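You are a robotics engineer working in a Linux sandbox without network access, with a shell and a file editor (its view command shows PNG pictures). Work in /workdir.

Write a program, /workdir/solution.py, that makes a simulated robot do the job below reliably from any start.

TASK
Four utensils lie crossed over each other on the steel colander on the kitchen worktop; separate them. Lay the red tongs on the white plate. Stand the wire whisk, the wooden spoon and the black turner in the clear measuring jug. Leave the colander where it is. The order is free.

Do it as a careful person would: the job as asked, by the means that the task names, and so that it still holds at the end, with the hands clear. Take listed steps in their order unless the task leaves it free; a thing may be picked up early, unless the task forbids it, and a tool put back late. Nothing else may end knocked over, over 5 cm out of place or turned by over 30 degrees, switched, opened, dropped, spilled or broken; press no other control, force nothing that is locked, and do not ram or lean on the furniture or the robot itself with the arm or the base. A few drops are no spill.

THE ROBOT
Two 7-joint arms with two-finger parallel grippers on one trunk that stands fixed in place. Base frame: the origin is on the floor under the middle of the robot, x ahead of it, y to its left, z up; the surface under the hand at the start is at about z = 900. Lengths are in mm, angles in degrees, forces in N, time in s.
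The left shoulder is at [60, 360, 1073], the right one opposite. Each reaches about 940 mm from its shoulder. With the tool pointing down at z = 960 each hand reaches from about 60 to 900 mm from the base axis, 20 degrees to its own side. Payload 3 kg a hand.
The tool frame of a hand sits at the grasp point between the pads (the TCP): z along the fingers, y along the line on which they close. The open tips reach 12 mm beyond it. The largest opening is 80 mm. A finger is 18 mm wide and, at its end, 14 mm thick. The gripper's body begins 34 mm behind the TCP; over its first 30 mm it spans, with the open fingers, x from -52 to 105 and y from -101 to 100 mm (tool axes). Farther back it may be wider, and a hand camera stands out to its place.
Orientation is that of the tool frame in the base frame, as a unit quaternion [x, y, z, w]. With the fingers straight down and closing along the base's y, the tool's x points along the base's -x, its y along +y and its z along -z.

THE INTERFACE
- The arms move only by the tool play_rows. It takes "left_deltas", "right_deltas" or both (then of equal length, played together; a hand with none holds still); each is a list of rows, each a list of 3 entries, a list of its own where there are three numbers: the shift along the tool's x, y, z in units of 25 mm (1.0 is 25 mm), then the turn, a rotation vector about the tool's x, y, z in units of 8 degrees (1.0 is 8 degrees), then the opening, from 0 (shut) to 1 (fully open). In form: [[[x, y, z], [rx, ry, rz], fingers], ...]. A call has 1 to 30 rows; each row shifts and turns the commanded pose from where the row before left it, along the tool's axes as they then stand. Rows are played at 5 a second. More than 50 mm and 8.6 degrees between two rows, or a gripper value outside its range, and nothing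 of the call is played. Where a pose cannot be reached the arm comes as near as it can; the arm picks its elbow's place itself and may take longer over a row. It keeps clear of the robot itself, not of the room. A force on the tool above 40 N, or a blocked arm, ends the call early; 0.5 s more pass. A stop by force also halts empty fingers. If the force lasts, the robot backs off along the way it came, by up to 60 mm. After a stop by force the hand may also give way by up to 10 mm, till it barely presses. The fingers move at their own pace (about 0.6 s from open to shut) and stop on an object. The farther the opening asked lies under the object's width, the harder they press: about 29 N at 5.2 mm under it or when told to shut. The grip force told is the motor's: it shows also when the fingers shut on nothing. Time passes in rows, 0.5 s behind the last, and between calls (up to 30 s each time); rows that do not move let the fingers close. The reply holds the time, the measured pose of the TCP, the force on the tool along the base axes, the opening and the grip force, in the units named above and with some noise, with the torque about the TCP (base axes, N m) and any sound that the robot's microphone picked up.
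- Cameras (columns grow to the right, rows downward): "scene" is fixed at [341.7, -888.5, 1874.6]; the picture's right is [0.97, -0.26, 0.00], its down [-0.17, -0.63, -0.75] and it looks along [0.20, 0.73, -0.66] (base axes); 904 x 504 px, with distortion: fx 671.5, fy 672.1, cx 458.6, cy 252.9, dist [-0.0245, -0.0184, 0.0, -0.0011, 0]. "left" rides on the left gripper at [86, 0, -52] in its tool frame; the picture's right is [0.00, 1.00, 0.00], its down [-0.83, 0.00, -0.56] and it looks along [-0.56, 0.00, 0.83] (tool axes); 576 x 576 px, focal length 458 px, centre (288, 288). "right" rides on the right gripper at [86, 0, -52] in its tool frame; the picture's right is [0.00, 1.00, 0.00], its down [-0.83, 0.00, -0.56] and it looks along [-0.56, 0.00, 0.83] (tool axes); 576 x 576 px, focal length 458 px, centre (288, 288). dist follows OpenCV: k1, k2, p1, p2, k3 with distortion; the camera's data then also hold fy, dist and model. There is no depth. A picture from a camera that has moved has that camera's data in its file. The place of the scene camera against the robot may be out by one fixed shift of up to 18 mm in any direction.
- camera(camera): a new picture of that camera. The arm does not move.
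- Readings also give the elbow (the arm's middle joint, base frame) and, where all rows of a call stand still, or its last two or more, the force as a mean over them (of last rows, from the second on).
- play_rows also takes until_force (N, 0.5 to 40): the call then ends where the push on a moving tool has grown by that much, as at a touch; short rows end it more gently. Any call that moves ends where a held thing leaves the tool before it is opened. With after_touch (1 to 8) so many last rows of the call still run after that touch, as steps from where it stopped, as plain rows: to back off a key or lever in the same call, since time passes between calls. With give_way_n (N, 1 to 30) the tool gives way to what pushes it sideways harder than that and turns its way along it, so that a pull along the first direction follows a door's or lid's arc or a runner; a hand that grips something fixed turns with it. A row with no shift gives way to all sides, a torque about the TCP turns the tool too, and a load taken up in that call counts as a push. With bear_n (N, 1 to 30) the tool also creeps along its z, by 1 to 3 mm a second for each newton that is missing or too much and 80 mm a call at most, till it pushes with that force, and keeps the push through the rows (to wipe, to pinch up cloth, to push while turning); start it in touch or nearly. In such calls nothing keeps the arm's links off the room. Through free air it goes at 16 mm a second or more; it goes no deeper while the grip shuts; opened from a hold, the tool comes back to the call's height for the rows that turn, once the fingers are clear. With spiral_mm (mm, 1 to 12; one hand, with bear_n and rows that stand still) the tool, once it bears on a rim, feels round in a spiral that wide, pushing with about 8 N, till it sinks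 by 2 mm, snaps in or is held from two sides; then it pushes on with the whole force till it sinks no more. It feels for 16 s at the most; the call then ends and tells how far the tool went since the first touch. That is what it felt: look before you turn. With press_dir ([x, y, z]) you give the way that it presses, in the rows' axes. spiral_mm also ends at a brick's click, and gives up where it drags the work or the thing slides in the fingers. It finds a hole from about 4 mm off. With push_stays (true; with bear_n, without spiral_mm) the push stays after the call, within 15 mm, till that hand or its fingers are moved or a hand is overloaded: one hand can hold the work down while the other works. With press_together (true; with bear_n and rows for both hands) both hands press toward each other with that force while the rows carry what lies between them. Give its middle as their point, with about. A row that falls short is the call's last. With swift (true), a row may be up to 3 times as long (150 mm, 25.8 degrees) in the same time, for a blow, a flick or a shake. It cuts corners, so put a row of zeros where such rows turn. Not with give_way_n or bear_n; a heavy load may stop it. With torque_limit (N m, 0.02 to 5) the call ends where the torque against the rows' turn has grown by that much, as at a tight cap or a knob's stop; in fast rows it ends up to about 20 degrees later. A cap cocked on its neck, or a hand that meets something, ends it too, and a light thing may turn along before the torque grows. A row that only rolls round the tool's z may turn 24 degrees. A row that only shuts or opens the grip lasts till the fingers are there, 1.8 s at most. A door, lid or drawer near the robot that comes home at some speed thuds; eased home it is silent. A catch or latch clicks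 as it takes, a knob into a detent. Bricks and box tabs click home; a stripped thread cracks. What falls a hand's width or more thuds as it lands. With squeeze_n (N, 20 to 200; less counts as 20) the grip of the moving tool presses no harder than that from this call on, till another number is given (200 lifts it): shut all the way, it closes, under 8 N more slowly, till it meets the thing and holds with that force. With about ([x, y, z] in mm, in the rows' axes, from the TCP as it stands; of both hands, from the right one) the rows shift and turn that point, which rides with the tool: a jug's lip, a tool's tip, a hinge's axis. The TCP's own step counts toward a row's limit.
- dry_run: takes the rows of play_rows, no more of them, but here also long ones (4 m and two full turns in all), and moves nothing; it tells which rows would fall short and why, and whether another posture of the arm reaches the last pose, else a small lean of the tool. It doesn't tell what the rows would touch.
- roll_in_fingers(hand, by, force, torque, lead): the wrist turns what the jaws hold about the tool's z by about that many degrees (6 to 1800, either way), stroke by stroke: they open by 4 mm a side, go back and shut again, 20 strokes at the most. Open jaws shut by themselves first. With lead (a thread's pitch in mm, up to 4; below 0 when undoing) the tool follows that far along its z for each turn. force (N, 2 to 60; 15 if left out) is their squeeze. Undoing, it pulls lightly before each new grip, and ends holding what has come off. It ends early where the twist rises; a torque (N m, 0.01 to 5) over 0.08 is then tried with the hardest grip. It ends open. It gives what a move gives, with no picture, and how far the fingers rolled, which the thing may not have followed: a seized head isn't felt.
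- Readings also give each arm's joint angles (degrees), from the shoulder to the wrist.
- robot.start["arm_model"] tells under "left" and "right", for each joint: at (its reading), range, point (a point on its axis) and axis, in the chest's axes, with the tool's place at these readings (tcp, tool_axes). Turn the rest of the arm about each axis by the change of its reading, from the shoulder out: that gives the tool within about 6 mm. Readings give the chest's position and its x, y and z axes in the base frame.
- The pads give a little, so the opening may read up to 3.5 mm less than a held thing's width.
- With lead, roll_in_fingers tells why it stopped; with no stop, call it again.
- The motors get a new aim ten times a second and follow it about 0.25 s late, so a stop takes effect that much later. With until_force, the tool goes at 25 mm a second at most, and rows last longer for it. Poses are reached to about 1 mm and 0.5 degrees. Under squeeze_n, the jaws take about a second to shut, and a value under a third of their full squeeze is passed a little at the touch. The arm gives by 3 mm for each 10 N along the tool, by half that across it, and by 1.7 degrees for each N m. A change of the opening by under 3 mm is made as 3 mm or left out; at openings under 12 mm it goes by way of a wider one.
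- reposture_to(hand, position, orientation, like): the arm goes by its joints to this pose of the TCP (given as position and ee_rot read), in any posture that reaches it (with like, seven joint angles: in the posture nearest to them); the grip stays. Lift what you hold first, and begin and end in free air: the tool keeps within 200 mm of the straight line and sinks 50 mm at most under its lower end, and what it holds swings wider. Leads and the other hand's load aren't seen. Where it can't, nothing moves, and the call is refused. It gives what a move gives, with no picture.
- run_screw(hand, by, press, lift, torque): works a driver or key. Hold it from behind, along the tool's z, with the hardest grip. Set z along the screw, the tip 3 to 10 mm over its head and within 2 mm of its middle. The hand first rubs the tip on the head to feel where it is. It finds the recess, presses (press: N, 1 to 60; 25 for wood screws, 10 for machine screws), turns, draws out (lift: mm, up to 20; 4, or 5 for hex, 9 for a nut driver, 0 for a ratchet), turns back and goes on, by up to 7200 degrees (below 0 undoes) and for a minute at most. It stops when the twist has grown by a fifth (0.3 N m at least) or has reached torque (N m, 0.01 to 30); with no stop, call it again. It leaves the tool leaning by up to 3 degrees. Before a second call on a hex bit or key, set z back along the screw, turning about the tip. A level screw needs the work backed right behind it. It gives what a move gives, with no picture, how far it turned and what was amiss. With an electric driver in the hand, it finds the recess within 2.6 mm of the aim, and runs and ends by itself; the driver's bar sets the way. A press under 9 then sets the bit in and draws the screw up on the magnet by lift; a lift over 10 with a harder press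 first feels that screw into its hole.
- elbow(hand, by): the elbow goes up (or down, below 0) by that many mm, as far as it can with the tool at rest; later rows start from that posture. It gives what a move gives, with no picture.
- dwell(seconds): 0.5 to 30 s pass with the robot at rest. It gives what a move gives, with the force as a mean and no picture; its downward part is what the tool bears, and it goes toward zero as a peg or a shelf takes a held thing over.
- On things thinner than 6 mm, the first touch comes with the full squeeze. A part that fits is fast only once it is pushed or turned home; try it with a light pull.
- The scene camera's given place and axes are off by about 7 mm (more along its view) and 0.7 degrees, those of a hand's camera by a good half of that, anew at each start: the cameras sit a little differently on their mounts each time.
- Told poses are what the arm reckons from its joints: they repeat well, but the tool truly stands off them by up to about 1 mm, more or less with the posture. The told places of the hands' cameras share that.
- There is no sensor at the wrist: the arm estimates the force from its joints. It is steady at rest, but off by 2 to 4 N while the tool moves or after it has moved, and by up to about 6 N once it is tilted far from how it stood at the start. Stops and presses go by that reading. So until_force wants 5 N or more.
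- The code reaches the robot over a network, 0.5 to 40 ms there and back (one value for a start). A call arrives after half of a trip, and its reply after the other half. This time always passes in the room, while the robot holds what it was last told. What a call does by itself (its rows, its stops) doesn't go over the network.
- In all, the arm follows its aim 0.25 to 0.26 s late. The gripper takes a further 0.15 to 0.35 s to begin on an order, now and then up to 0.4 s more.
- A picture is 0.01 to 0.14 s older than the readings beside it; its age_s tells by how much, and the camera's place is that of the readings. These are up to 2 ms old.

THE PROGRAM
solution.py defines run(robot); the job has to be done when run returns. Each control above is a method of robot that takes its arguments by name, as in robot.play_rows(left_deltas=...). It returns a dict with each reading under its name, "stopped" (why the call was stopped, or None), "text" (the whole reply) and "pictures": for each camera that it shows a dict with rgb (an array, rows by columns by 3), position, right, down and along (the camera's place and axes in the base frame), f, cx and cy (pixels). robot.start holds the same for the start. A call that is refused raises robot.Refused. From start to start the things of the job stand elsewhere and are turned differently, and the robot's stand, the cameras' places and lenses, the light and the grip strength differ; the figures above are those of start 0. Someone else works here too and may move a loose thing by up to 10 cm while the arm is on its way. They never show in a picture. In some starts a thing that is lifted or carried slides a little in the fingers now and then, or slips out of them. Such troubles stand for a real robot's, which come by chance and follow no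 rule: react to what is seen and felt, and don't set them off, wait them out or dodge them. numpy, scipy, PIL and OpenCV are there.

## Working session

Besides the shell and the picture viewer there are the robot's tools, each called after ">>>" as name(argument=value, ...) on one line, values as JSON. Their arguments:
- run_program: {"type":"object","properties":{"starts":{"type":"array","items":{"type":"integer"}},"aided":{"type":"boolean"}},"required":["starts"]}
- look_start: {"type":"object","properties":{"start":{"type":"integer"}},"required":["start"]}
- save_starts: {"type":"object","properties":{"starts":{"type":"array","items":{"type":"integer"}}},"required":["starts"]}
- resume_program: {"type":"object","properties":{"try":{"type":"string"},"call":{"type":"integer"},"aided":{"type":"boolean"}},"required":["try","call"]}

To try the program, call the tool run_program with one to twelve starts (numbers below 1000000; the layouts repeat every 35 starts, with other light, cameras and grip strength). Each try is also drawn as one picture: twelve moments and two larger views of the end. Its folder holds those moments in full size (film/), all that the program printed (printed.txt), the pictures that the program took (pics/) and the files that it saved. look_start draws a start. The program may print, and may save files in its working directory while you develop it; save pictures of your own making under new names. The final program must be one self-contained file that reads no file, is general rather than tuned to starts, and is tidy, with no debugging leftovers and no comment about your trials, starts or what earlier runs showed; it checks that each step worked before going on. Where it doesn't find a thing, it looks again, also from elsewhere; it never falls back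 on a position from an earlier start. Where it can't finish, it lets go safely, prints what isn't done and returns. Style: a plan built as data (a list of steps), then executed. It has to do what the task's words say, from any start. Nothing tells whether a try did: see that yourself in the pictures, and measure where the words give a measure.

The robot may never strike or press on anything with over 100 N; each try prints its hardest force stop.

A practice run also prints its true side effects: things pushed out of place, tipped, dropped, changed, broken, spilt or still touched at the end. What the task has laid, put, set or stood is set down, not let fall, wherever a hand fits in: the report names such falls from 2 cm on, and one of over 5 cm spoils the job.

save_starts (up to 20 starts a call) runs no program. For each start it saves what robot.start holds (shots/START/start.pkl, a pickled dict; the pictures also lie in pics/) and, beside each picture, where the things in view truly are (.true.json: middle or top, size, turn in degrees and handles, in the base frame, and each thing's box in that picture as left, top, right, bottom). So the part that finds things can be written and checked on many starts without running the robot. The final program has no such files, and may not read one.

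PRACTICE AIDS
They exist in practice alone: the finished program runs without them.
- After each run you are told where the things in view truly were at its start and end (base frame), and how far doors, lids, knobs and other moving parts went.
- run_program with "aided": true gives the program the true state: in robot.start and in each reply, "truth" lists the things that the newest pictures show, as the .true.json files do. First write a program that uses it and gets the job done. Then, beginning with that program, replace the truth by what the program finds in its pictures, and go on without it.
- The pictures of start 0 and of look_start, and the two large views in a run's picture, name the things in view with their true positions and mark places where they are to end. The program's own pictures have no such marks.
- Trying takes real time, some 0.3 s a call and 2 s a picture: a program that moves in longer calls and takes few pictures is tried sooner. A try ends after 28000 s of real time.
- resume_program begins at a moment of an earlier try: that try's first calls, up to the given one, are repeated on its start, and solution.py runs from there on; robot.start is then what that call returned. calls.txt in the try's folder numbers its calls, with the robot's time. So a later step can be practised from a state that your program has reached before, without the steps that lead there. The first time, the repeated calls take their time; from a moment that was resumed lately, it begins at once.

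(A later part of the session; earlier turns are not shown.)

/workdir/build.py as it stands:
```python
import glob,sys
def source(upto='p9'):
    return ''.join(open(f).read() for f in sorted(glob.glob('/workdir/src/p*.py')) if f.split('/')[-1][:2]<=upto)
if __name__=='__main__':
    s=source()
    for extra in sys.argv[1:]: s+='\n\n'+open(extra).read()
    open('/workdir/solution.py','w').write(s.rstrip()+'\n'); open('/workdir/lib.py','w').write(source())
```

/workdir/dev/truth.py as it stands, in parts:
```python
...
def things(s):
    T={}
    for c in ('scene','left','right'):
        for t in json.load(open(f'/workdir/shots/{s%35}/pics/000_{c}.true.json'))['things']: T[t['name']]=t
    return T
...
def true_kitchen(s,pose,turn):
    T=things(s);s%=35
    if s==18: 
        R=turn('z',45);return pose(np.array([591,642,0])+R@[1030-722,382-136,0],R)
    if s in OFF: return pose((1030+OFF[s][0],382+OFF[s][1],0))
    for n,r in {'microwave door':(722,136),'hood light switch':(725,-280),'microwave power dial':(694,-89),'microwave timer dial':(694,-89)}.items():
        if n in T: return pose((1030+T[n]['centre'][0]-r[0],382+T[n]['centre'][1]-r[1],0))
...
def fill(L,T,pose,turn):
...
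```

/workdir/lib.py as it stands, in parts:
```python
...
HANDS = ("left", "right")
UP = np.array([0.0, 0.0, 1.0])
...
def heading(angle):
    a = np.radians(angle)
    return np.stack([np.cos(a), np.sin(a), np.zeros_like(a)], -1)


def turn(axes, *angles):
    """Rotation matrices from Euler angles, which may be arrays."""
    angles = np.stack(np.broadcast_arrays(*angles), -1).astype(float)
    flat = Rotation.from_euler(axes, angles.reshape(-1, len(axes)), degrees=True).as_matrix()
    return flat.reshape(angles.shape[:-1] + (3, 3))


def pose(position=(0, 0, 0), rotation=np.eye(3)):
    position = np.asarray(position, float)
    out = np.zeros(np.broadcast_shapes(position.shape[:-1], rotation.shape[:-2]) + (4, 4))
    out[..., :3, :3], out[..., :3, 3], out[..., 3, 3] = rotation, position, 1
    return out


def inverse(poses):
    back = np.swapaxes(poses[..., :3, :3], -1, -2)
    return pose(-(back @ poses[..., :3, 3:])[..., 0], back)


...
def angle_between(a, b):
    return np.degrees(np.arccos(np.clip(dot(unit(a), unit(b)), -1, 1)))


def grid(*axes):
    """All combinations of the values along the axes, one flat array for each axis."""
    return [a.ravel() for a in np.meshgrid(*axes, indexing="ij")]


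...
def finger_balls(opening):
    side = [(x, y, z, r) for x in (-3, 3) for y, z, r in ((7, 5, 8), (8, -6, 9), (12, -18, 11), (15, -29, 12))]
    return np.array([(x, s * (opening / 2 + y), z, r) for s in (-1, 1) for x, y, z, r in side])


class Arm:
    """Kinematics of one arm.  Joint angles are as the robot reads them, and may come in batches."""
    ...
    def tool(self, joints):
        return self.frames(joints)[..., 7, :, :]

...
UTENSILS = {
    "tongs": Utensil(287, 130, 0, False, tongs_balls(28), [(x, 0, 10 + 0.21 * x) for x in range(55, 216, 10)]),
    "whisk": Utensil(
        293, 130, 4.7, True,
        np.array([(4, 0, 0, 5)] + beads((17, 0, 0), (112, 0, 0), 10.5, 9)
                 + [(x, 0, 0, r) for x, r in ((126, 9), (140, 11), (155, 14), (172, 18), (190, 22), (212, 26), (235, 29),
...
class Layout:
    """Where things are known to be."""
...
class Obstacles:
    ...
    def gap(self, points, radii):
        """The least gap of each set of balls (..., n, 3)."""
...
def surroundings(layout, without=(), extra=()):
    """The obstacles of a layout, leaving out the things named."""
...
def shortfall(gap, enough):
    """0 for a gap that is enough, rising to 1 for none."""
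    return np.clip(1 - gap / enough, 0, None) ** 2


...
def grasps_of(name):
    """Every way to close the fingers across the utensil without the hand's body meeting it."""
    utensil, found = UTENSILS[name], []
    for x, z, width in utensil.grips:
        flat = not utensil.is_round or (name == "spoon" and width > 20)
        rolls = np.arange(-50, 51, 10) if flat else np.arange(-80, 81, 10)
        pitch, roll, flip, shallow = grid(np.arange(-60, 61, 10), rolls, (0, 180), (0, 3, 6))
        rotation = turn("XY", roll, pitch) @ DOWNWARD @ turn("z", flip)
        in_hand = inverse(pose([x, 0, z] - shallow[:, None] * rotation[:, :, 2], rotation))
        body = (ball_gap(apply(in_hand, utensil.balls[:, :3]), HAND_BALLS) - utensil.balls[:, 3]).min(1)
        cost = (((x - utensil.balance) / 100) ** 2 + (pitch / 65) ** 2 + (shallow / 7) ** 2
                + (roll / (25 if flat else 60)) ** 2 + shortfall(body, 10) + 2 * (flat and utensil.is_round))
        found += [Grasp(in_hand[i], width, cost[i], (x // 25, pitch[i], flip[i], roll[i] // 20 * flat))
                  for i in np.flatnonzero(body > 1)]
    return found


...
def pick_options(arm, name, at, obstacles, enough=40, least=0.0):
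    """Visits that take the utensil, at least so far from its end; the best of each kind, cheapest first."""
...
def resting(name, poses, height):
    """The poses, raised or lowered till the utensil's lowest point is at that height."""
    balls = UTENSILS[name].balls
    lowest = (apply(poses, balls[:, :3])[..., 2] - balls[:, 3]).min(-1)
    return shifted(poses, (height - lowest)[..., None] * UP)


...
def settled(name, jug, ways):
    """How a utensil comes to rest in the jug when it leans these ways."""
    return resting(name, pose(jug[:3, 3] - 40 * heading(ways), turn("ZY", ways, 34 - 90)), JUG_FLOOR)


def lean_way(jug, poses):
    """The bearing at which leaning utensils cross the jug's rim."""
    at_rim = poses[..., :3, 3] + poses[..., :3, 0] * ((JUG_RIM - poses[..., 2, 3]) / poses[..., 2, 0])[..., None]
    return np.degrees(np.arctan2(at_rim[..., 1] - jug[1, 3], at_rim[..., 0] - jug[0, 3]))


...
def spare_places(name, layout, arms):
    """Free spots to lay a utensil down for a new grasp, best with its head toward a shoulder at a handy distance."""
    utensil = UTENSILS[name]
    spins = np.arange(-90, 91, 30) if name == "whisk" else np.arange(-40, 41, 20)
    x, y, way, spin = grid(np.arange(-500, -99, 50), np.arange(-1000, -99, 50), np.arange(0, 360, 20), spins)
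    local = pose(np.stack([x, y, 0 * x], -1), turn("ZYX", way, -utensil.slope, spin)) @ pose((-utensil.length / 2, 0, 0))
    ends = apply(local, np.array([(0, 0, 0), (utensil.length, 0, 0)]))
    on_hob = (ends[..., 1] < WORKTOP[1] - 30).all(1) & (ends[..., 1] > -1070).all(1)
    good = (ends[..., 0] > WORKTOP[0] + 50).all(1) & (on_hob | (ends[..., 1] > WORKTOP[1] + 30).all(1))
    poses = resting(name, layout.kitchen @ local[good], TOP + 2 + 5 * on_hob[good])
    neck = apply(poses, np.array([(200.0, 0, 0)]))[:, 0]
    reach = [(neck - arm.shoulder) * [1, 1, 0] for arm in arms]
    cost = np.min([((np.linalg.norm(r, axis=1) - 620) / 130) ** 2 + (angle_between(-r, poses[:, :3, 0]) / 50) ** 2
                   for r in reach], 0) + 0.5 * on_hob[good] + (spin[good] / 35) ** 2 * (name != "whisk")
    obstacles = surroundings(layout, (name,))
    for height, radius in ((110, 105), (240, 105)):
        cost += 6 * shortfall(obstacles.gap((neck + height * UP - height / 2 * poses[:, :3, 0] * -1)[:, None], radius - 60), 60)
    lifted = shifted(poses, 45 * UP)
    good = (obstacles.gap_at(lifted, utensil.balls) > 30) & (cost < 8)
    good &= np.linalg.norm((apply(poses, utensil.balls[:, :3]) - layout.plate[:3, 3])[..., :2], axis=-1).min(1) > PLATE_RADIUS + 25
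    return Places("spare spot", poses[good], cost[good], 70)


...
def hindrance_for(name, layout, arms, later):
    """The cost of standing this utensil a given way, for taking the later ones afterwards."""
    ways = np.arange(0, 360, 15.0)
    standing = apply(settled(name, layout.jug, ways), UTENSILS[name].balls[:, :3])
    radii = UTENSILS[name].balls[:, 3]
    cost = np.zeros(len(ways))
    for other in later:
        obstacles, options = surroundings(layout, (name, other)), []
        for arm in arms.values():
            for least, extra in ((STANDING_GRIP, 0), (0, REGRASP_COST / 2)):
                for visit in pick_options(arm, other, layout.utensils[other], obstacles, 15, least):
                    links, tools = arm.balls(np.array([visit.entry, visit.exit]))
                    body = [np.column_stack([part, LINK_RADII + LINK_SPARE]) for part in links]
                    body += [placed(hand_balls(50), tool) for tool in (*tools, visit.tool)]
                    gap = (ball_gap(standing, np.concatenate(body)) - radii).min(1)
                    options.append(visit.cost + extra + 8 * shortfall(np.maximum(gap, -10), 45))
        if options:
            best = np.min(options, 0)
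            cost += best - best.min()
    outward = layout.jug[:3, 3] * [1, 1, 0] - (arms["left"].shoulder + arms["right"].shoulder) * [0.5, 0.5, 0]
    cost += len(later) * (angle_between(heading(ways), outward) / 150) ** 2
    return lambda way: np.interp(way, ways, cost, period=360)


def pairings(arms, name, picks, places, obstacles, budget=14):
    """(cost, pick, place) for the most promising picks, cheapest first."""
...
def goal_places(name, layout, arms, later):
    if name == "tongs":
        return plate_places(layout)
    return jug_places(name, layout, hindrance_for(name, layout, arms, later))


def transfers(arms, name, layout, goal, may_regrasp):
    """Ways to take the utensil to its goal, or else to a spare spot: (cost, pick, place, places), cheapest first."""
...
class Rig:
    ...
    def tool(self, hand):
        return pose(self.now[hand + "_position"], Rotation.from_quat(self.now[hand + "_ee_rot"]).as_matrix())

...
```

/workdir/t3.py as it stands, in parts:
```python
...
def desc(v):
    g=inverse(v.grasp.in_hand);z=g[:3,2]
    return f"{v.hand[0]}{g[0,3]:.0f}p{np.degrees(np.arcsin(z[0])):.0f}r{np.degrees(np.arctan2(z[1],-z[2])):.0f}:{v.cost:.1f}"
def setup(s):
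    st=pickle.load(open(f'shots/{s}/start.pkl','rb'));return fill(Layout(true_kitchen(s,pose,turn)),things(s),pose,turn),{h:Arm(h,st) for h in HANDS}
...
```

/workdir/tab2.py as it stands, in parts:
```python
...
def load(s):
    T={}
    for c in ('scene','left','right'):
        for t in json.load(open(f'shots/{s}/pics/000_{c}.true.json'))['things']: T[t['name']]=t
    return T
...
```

View /workdir/v/a.png

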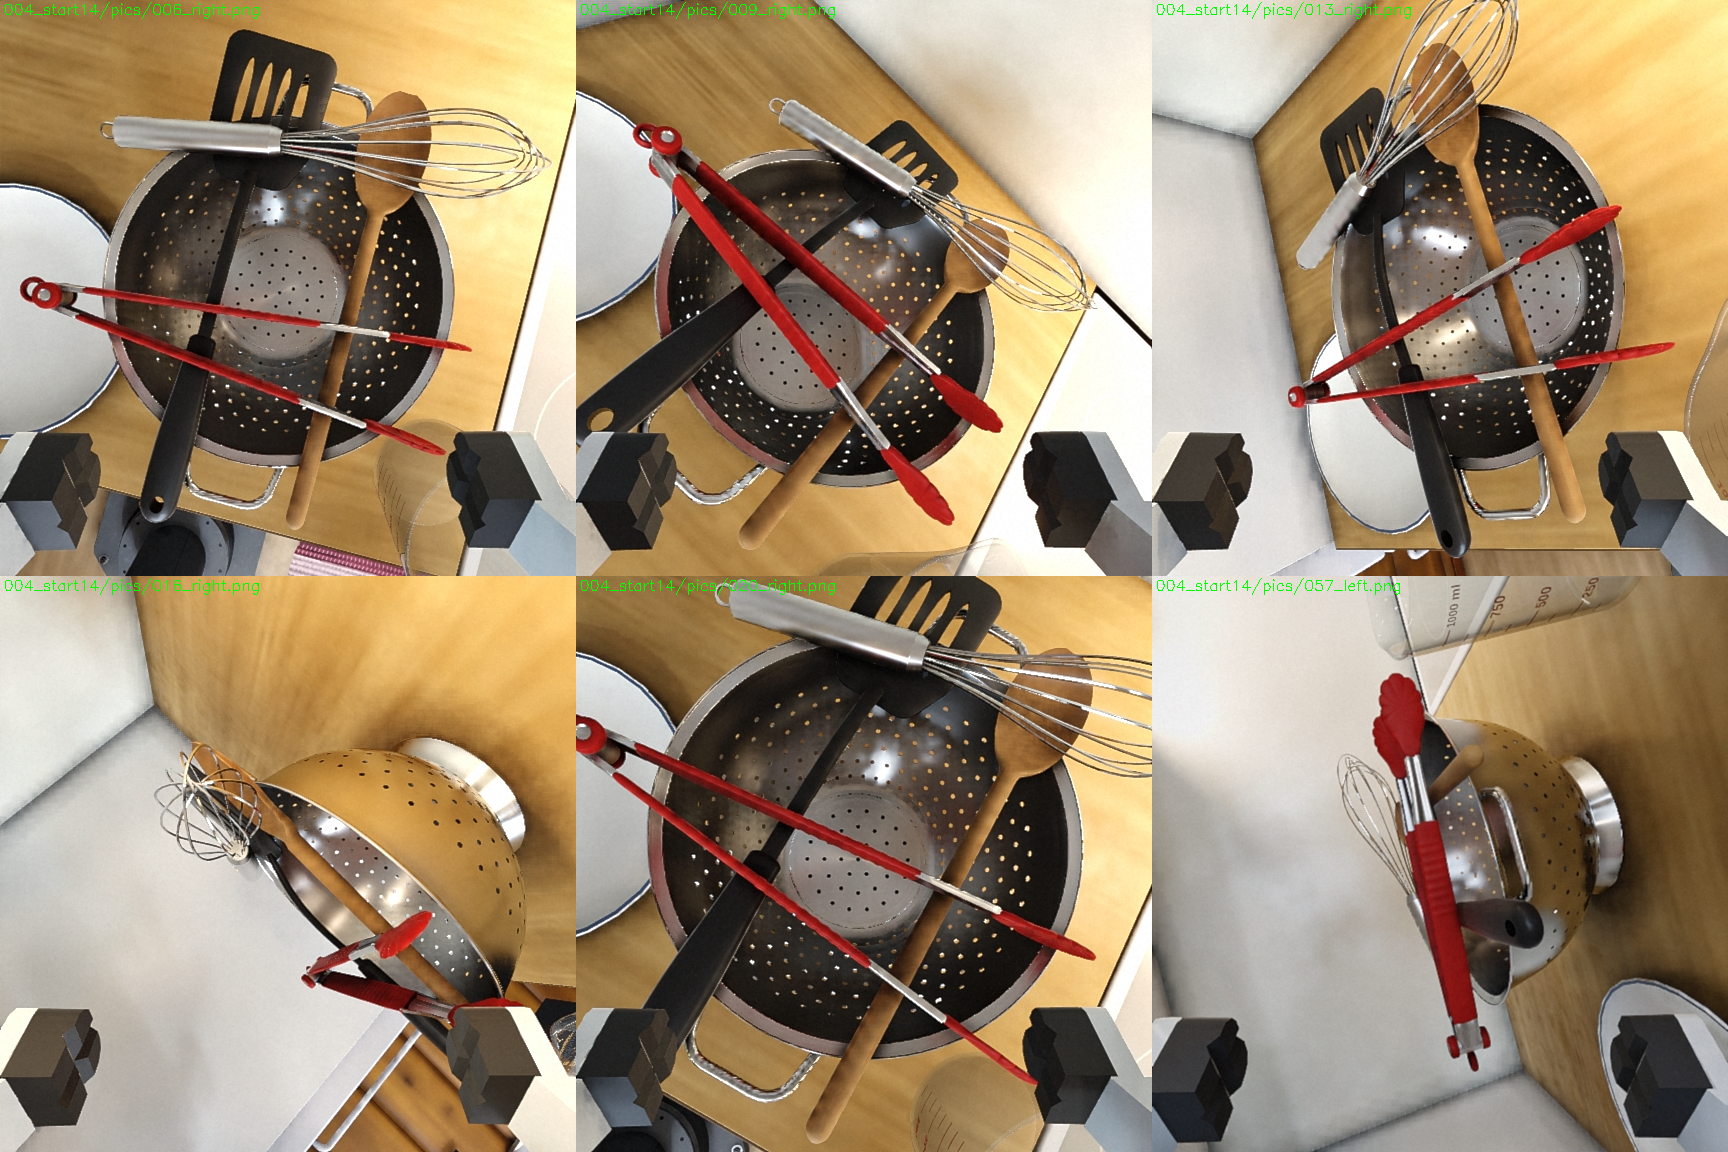

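```bash
cd /workdir; cat > t5.py <<'E'
import sys;sys.path.insert(0,'dev')
from t3 import *
np.set_printoptions(precision=1,suppress=True,linewidth=160)
def probe(s,n,gone=(),stand={}):
    L,arms=setup(s)
    for g in gone: del L.utensils[g]
    for g,w in stand.items(): L.utensils[g]=settled(g,L.jug,float(w))
    O=surroundings(L,(n,))
    V=sorted([v for a in arms.values() for v in pick_options(a,n,L.utensils[n],O)],key=lambda v:v.cost)
    print(s,n,gone,stand,len(V),[desc(v) for v in V[:5]])
    if V:
        S=spare_places(n,L,arms.values());print('    spare',len(S.cost),np.sort(S.cost)[:3],[f[0].round(1) for f in pairings(arms,n,V,S,O,4)[:2]])
probe(34,'whisk',['tongs']);probe(15,'whisk',['tongs']);probe(30,'whisk',['tongs'])
probe(4,'tongs',['whisk']);probe(2,'turner',['tongs','whisk','spoon']);probe(22,'turner',['tongs','whisk','spoon'])
probe(9,'spoon',['tongs'],dict(whisk=-42,turner=-149));probe(20,'spoon',['tongs'],dict(whisk=-72,turner=-179));probe(28,'spoon',['tongs'],dict(whisk=-93,turner=91))
E
python3 t5.py; sed -n 1,40p runs/005_start14/calls.txt | cut -c1-90
```

```text
34 whisk ['tongs'] {} 73 ['l58p10r-10:0.6', 'l58p10r-10:0.6', 'r58p10r-10:0.6', 'r58p10r-10:0.6', 'l58p0r-20:0.6']
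    spare 1897 [0.8 0.8 0.8] []
15 whisk ['tongs'] {} 11 ['l67p20r30:2.3', 'l75p30r30:2.6', 'l28p40r60:2.6', 'l28p40r60:2.6', 'l75p30r30:2.6']
    spare 1862 [0.8 0.8 0.8] []
30 whisk ['tongs'] {} 0 []
4 tongs ['whisk'] {} 15 ['r74p20r-30:2.9', 'r74p20r-30:2.9', 'r74p30r-30:3.0', 'r74p30r-30:3.1', 'r64p20r-30:3.3']
    spare 1514 [0.5 0.5 0.6] [np.float64(4.9), np.float64(4.9)]
2 turner ['tongs', 'whisk', 'spoon'] {} 21 ['r181p-10r40:2.9', 'r171p-10r40:3.0', 'r181p-10r40:3.0', 'r212p-20r30:3.0', 'r171p-20r40:3.1']
    spare 1157 [1.3 1.3 1.3] [np.float64(5.2), np.float64(5.3)]
22 turner ['tongs', 'whisk', 'spoon'] {} 2 ['r202p-10r40:5.0', 'r202p-10r40:5.3']
    spare 1429 [0.4 0.5 0.5] [np.float64(6.8), np.float64(6.8)]
9 spoon ['tongs'] {'whisk': -42, 'turner': -149} 110 ['r161p10r0:0.0', 'r161p10r0:0.1', 'r141p10r0:0.1', 'r161p20r0:0.1', 'r181p10r-10:0.1']
    spare 1186 [0.5 0.6 0.6] []
20 spoon ['tongs'] {'whisk': -72, 'turner': -179} 111 ['r161p10r0:0.0', 'r161p10r0:0.1', 'r171p20r0:0.1', 'r141p10r-10:0.1', 'r181p20r0:0.1']
    spare 1058 [0.5 0.6 0.6] []
28 spoon ['tongs'] {'whisk': -93, 'turner': 91} 46 ['r171p20r20:0.2', 'r141p20r-10:0.2', 'r181p20r20:0.2', 'r171p30r-10:0.3', 'r191p30r0:0.3']
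    spare 1388 [0.6 0.6 0.8] [np.float64(9.6), np.float64(11.1)]
1 1.6 s reposture_to
2 3.5 s reposture_to
3 4.8 s reposture_to
4 6.0 s reposture_to
5 7.3 s reposture_to
6 13.1 s play_rows
7 15.7 s reposture_to
8 17.1 s reposture_to
9 18.5 s reposture_to
10 19.5 s reposture_to
11 19.6 s camera
12 22.1 s play_rows
13 24.2 s play_rows
14 24.2 s camera
15 25.9 s play_rows
16 26.0 s camera
17 28.4 s reposture_to
18 28.4 s camera
19 31.7 s play_rows
20 31.7 s camera
21 33.2 s play_rows
22 35.0 s play_rows
23 35.0 s camera
24 39.4 s play_rows
25 41.0 s reposture_to
26 42.3 s reposture_to
27 43.2 s reposture_to
28 44.5 s reposture_to
29 44.6 s camera
30 46.3 s play_rows
31 48.3 s play_rows
32 48.4 s camera
33 50.1 s play_rows
34 50.1 s camera
35 52.2 s reposture_to
36 53.2 s reposture_to
37 54.1 s reposture_to
38 55.3 s reposture_to
39 55.3 s camera
40 58.7 s play_rows
```

```bash
cd /workdir; python3 - <<'E'
import re
p='src/p1_arm.py';s=open(p).read()
s=s.replace("((7, 5, 8), (8, -6, 9)","((7, 4.5, 7.5), (8, -6, 9)")
open(p,'w').write(s)
p='src/p4_plan.py';s=open(p).read()
s=s.replace("(0, 180), (0, 3, 6))","(0, 180), (0, 3, 5.5, 7.5))")
s=s.replace("""    x, y, way, spin = grid(np.arange(-500, -99, 50), np.arange(-1000, -99, 50), np.arange(0, 360, 20), spins)
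""","""    x, y, way, spin, drop = grid(np.arange(-500, -99, 50), np.arange(-1000, -99, 50), np.arange(0, 360, 20), spins, (4, 11))
""")
s=s.replace("TOP + 2 + 5 * on_hob[good])","TOP + (drop + 5 * on_hob)[good])")
s=s.replace("""                   for r in reach], 0) + 0.5 * on_hob[good] + (spin[good] / 35) ** 2 * (name != "whisk")
    obstacles = surroundings(layout, (name,))
    for height, radius in ((110, 105), (240, 105)):
        cost += 6 * shortfall(obstacles.gap((neck + height * UP - height / 2 * poses[:, :3, 0] * -1)[:, None], radius - 60), 60)
""","""                   for r in reach], 0) + (0.5 * on_hob + (spin / 35) ** 2 * (name != "whisk") + drop / 20)[good]
    obstacles = surroundings(layout, (name,))
    for height in (110, 240):       # room for the hand and the wrist that will take it again
        cost += 6 * shortfall(obstacles.gap((neck + height * (UP + poses[:, :3, 0] / 2))[:, None], 45), 60)
""")
s=s.replace("""    cost += len(later) * (angle_between(heading(ways), outward) / 150) ** 2
""","""    toward_robot = np.maximum(angle_between(heading(ways), outward) - 60, 0)
    cost += any(other != "tongs" for other in later) * (toward_robot / 60) ** 2
""")
open(p,'w').write(s)
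E
cat > t3.py <<'E'
import sys,time;sys.path.insert(0,'dev')
from lib import *
from truth import *
def desc(v):
    g=inverse(v.grasp.in_hand);z=g[:3,2]
    return f"{v.hand[0]}{g[0,3]:.0f}p{np.degrees(np.arcsin(z[0])):.0f}r{np.degrees(np.arctan2(z[1],-z[2])):.0f}:{v.cost:.1f}"
def setup(s):
    st=pickle.load(open(f'shots/{s}/start.pkl','rb'));return fill(Layout(true_kitchen(s,pose,turn)),things(s),pose,turn),{h:Arm(h,st) for h in HANDS}
def move(L,arms,n,later,out):
    tot=0
    for again in (0,1):
        goal=goal_places(n,L,arms,later)
        F=transfers(arms,n,L,goal,not again)
        if not F: out.append(f'{n[:2]} NONE');return None
        c,v,p,P=F[0];U=p.tool@p.grasp.in_hand;L.utensils[n]=U
        txt=f"{n[:2]} {desc(v)}+{p.cost:.1f}";tot+=v.cost+p.cost
        if P.where=='jug':
            w=lean_way(L.jug,U);L.utensils[n]=settled(n,L.jug,w);txt+=f" w{w:.0f}l{angle_between(U[:3,0],UP):.0f}"
        if P.where=='spare spot':
            txt+=' SPARE';L.utensils[n]=resting(n,pose(U[:3,3],turn('ZY',np.degrees(np.arctan2(U[1,0],U[0,0])),-UTENSILS[n].slope)),905)
        out.append(txt)
        if P.where!='spare spot': return tot
def layer(L,arms,names,rest,out):
    tot=0;a,b=names
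    c=move(L,arms,a,[b]+rest,out)
    d=move(L,arms,b,([a] if c is None else [])+rest,out)
    if c is None: c=move(L,arms,a,rest,out)
    for n,x in ((a,c),(b,d)):
        if x is None: del L.utensils[n];tot+=50
        else: tot+=x
    return tot
if __name__=='__main__':
  import copy
  for s in map(int,sys.argv[1:]):
    L,arms=setup(s);t0=time.time();out=[]
    layer(L,arms,['tongs','whisk'],['turner','spoon'],out)
    print(s,'|'.join(out),end=' ')
    for o in (['turner','spoon'],['spoon','turner']):
        out=[];c=layer(copy.deepcopy(L),arms,o,[],out);print(f'[{c:.0f}]','|'.join(out),end=' ')
    print(f'{time.time()-t0:.0f}s',flush=True)
E
python3 build.py; export OMP_NUM_THREADS=1 OPENBLAS_NUM_THREADS=1; (python3 t3.py 0 1 2 3 4 8 9 14 15 > o1.txt 2>&1 &); python3 t3.py 16 20 22 26 27 28 32 33 34 > o2.txt 2>&1; sleep 25; cat o1.txt o2.txt | sort -n
```

```text
0 to r175p30r-10:1.2+1.0|wh l202p0r-20:0.7+1.8 w-33l28 [7] tu l181p-30r0:0.3+3.3 w31l20|sp l181p-20r20:0.2+3.2 w151l21 [7] sp l181p-20r20:0.2+3.4 w29l21|tu l181p-30r10:0.5+3.3 w149l20 39s
1 to r155p-10r0:0.1+1.0|wh r245p0r30:3.1+2.0 w-90l28 [14] tu r151p10r0:0.0+2.6 SPARE|tu r202p-10r0:0.6+4.2 w-136l20|sp r201p10r10:1.1+5.1 w74l21 [13] sp r201p10r10:1.1+5.0 w-16l21|tu r151p10r0:0.0+2.6 SPARE|tu r202p-10r0:0.6+3.4 w117l29 42s
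2 to r195p-30r0:0.7+0.5|wh r216p-20r0:1.6+1.9 w-78l28 [11] tu NONE|sp r201p-20r10:0.3+3.9 w89l21|tu r212p-20r30:3.1+3.9 w151l20 [11] sp r201p-20r10:0.3+3.9 w89l21|tu r212p-20r30:3.1+3.9 w151l20 24s
3 to r155p-30r0:0.4+1.4|wh r246p-30r60:3.3+2.1 w-30l28 [13] tu r151p20r10:0.3+2.3 SPARE|tu r182p-10r0:0.5+3.3 w-91l20|sp r181p10r20:1.5+5.1 w149l21 [14] sp r181p10r20:1.5+5.1 w-90l19|tu r151p20r10:0.3+2.5 SPARE|tu r182p-20r0:0.6+3.6 w151l20 31s
4 to NONE|wh l231p-10r-20:1.6+1.9 w-60l28|to r74p20r-30:2.9+2.4 [8] tu r201p-40r-10:0.8+3.6 w65l19|sp l191p-30r10:0.4+3.1 w-119l21 [9] sp l201p-30r0:0.4+3.3 w76l21|tu r192p-20r-10:1.2+3.7 w-121l20 34s
8 to l85p10r10:0.4+1.6|wh r245p0r30:3.1+1.9 w-78l28 [11] tu r181p10r10:0.5+5.3 w-136l20|sp r201p10r20:0.4+4.3 w104l21 [11] sp r201p10r20:0.4+5.0 w-16l21|tu r181p10r20:0.8+4.7 w151l19 26s
9 to l155p0r10:0.2+1.1|wh r230p0r20:1.5+2.3 w-101l26 [15] tu r201p10r10:0.8+7.6 w-137l17|sp r201p10r-10:0.7+6.0 w104l21 [13] sp r201p10r0:0.7+5.2 w89l21|tu r201p10r10:1.1+6.0 w-151l20 33s
14 to r155p-10r0:0.1+0.5|wh r230p20r10:2.3+2.3 w-87l28 [11] tu l181p10r-10:0.3+5.4 w106l20|sp l181p0r-40:0.5+4.7 w149l21 [9] sp r181p0r30:0.3+4.8 w89l21|tu l181p10r0:0.1+3.9 w136l19 40s
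15 to r155p-10r0:0.1+1.0|wh r218p-20r30:3.9+1.8 w-75l28 [12] tu r181p10r10:0.6+6.3 w-136l20|sp r201p10r20:0.4+4.5 w105l19 [11] sp r201p10r20:0.4+5.0 w-16l21|tu r181p10r10:0.6+5.0 w166l19 26s
16 to r155p-10r0:0.1+0.9|wh r247p-20r40:3.5+1.8 w-48l28 [12] tu r181p10r10:0.6+5.7 w-92l18|sp r201p10r20:0.4+4.9 w-119l21 [11] sp r201p10r20:0.4+4.8 w14l21|tu r181p10r10:0.6+4.9 w-178l18 30s
20 to r155p-10r0:0.1+0.6|wh r244p10r30:2.1+2.3 w-87l28 [12] tu r181p10r0:0.1+6.5 w-151l19|sp r201p0r10:1.6+3.4 w89l21 [12] sp r201p0r10:1.6+4.4 w-149l21|tu r201p10r10:0.7+5.5 w76l20 30s
22 to l185p-30r0:0.6+0.8|wh r231p-10r-40:1.9+2.0 w-60l28 [14] tu NONE|sp r201p0r20:0.6+4.4 w-104l21|tu r202p-10r40:5.2+3.7 w150l19 [14] sp r201p0r20:0.6+4.4 w-104l21|tu r202p-10r40:5.2+3.7 w150l19 30s
26 to r155p-10r0:0.1+1.0|wh r228p20r20:2.2+2.1 w-87l28 [11] tu r181p10r-10:0.3+6.1 w91l20|sp r201p0r20:0.7+4.2 w-134l21 [11] sp r201p0r20:0.7+3.3 w-16l21|tu r181p10r0:0.1+6.5 w167l18 33s
27 to r65p30r0:0.6+1.1|wh r68p20r20:0.8+2.1 SPARE|wh l202p0r0:0.8+1.8 w30l28 [11] tu l181p-40r-10:0.9+3.8 w-88l17|sp l182p-10r-40:2.8+3.3 w-149l21 [11] sp NONE|tu l181p-40r-10:0.9+3.8 w-88l17|sp l182p-10r-40:2.8+3.3 w-149l21 30s
28 to r155p-30r0:0.6+1.0|wh r229p10r30:1.9+2.0 w-93l28 [14] tu r141p20r0:0.2+2.6 SPARE|tu r202p-10r0:0.6+3.6 w32l21|sp r171p20r20:0.3+2.3 SPARE|sp r181p0r0:1.9+2.9 w89l21 [16] sp r171p20r20:0.2+2.3 SPARE|sp r202p-10r0:2.1+3.4 w62l28|tu r181p10r40:3.3+4.9 w108l16 45s
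32 to r155p-10r0:0.1+0.7|wh r244p10r30:2.8+2.0 w-75l28 [11] tu r151p10r0:0.0+2.0 SPARE|tu r182p-10r0:0.5+4.2 w-122l18|sp r181p0r30:0.3+4.2 w104l21 [12] sp r201p0r20:0.8+4.0 w-0l19|tu r181p10r0:0.2+6.6 w-179l19 49s
33 to l155p-30r10:0.6+0.9|wh r230p0r40:1.8+2.0 w-75l28 [12] tu l181p10r-20:1.3+5.2 w106l20|sp r181p-10r20:0.3+4.8 w164l21 [11] sp r181p-10r20:0.3+4.4 w89l21|tu r181p10r20:1.3+5.1 w-136l20 32s
34 to r95p10r0:0.2+0.4|wh r58p0r-10:0.6+2.9 SPARE|wh r190p0r0:0.4+2.3 w-87l28 [10] tu r201p0r-20:0.9+4.2 w-31l16|sp r181p0r-40:1.1+4.2 w134l21 [10] sp NONE|tu r201p0r-20:0.9+4.2 w-31l16|sp r181p0r-40:1.1+4.2 w134l21 34s
```

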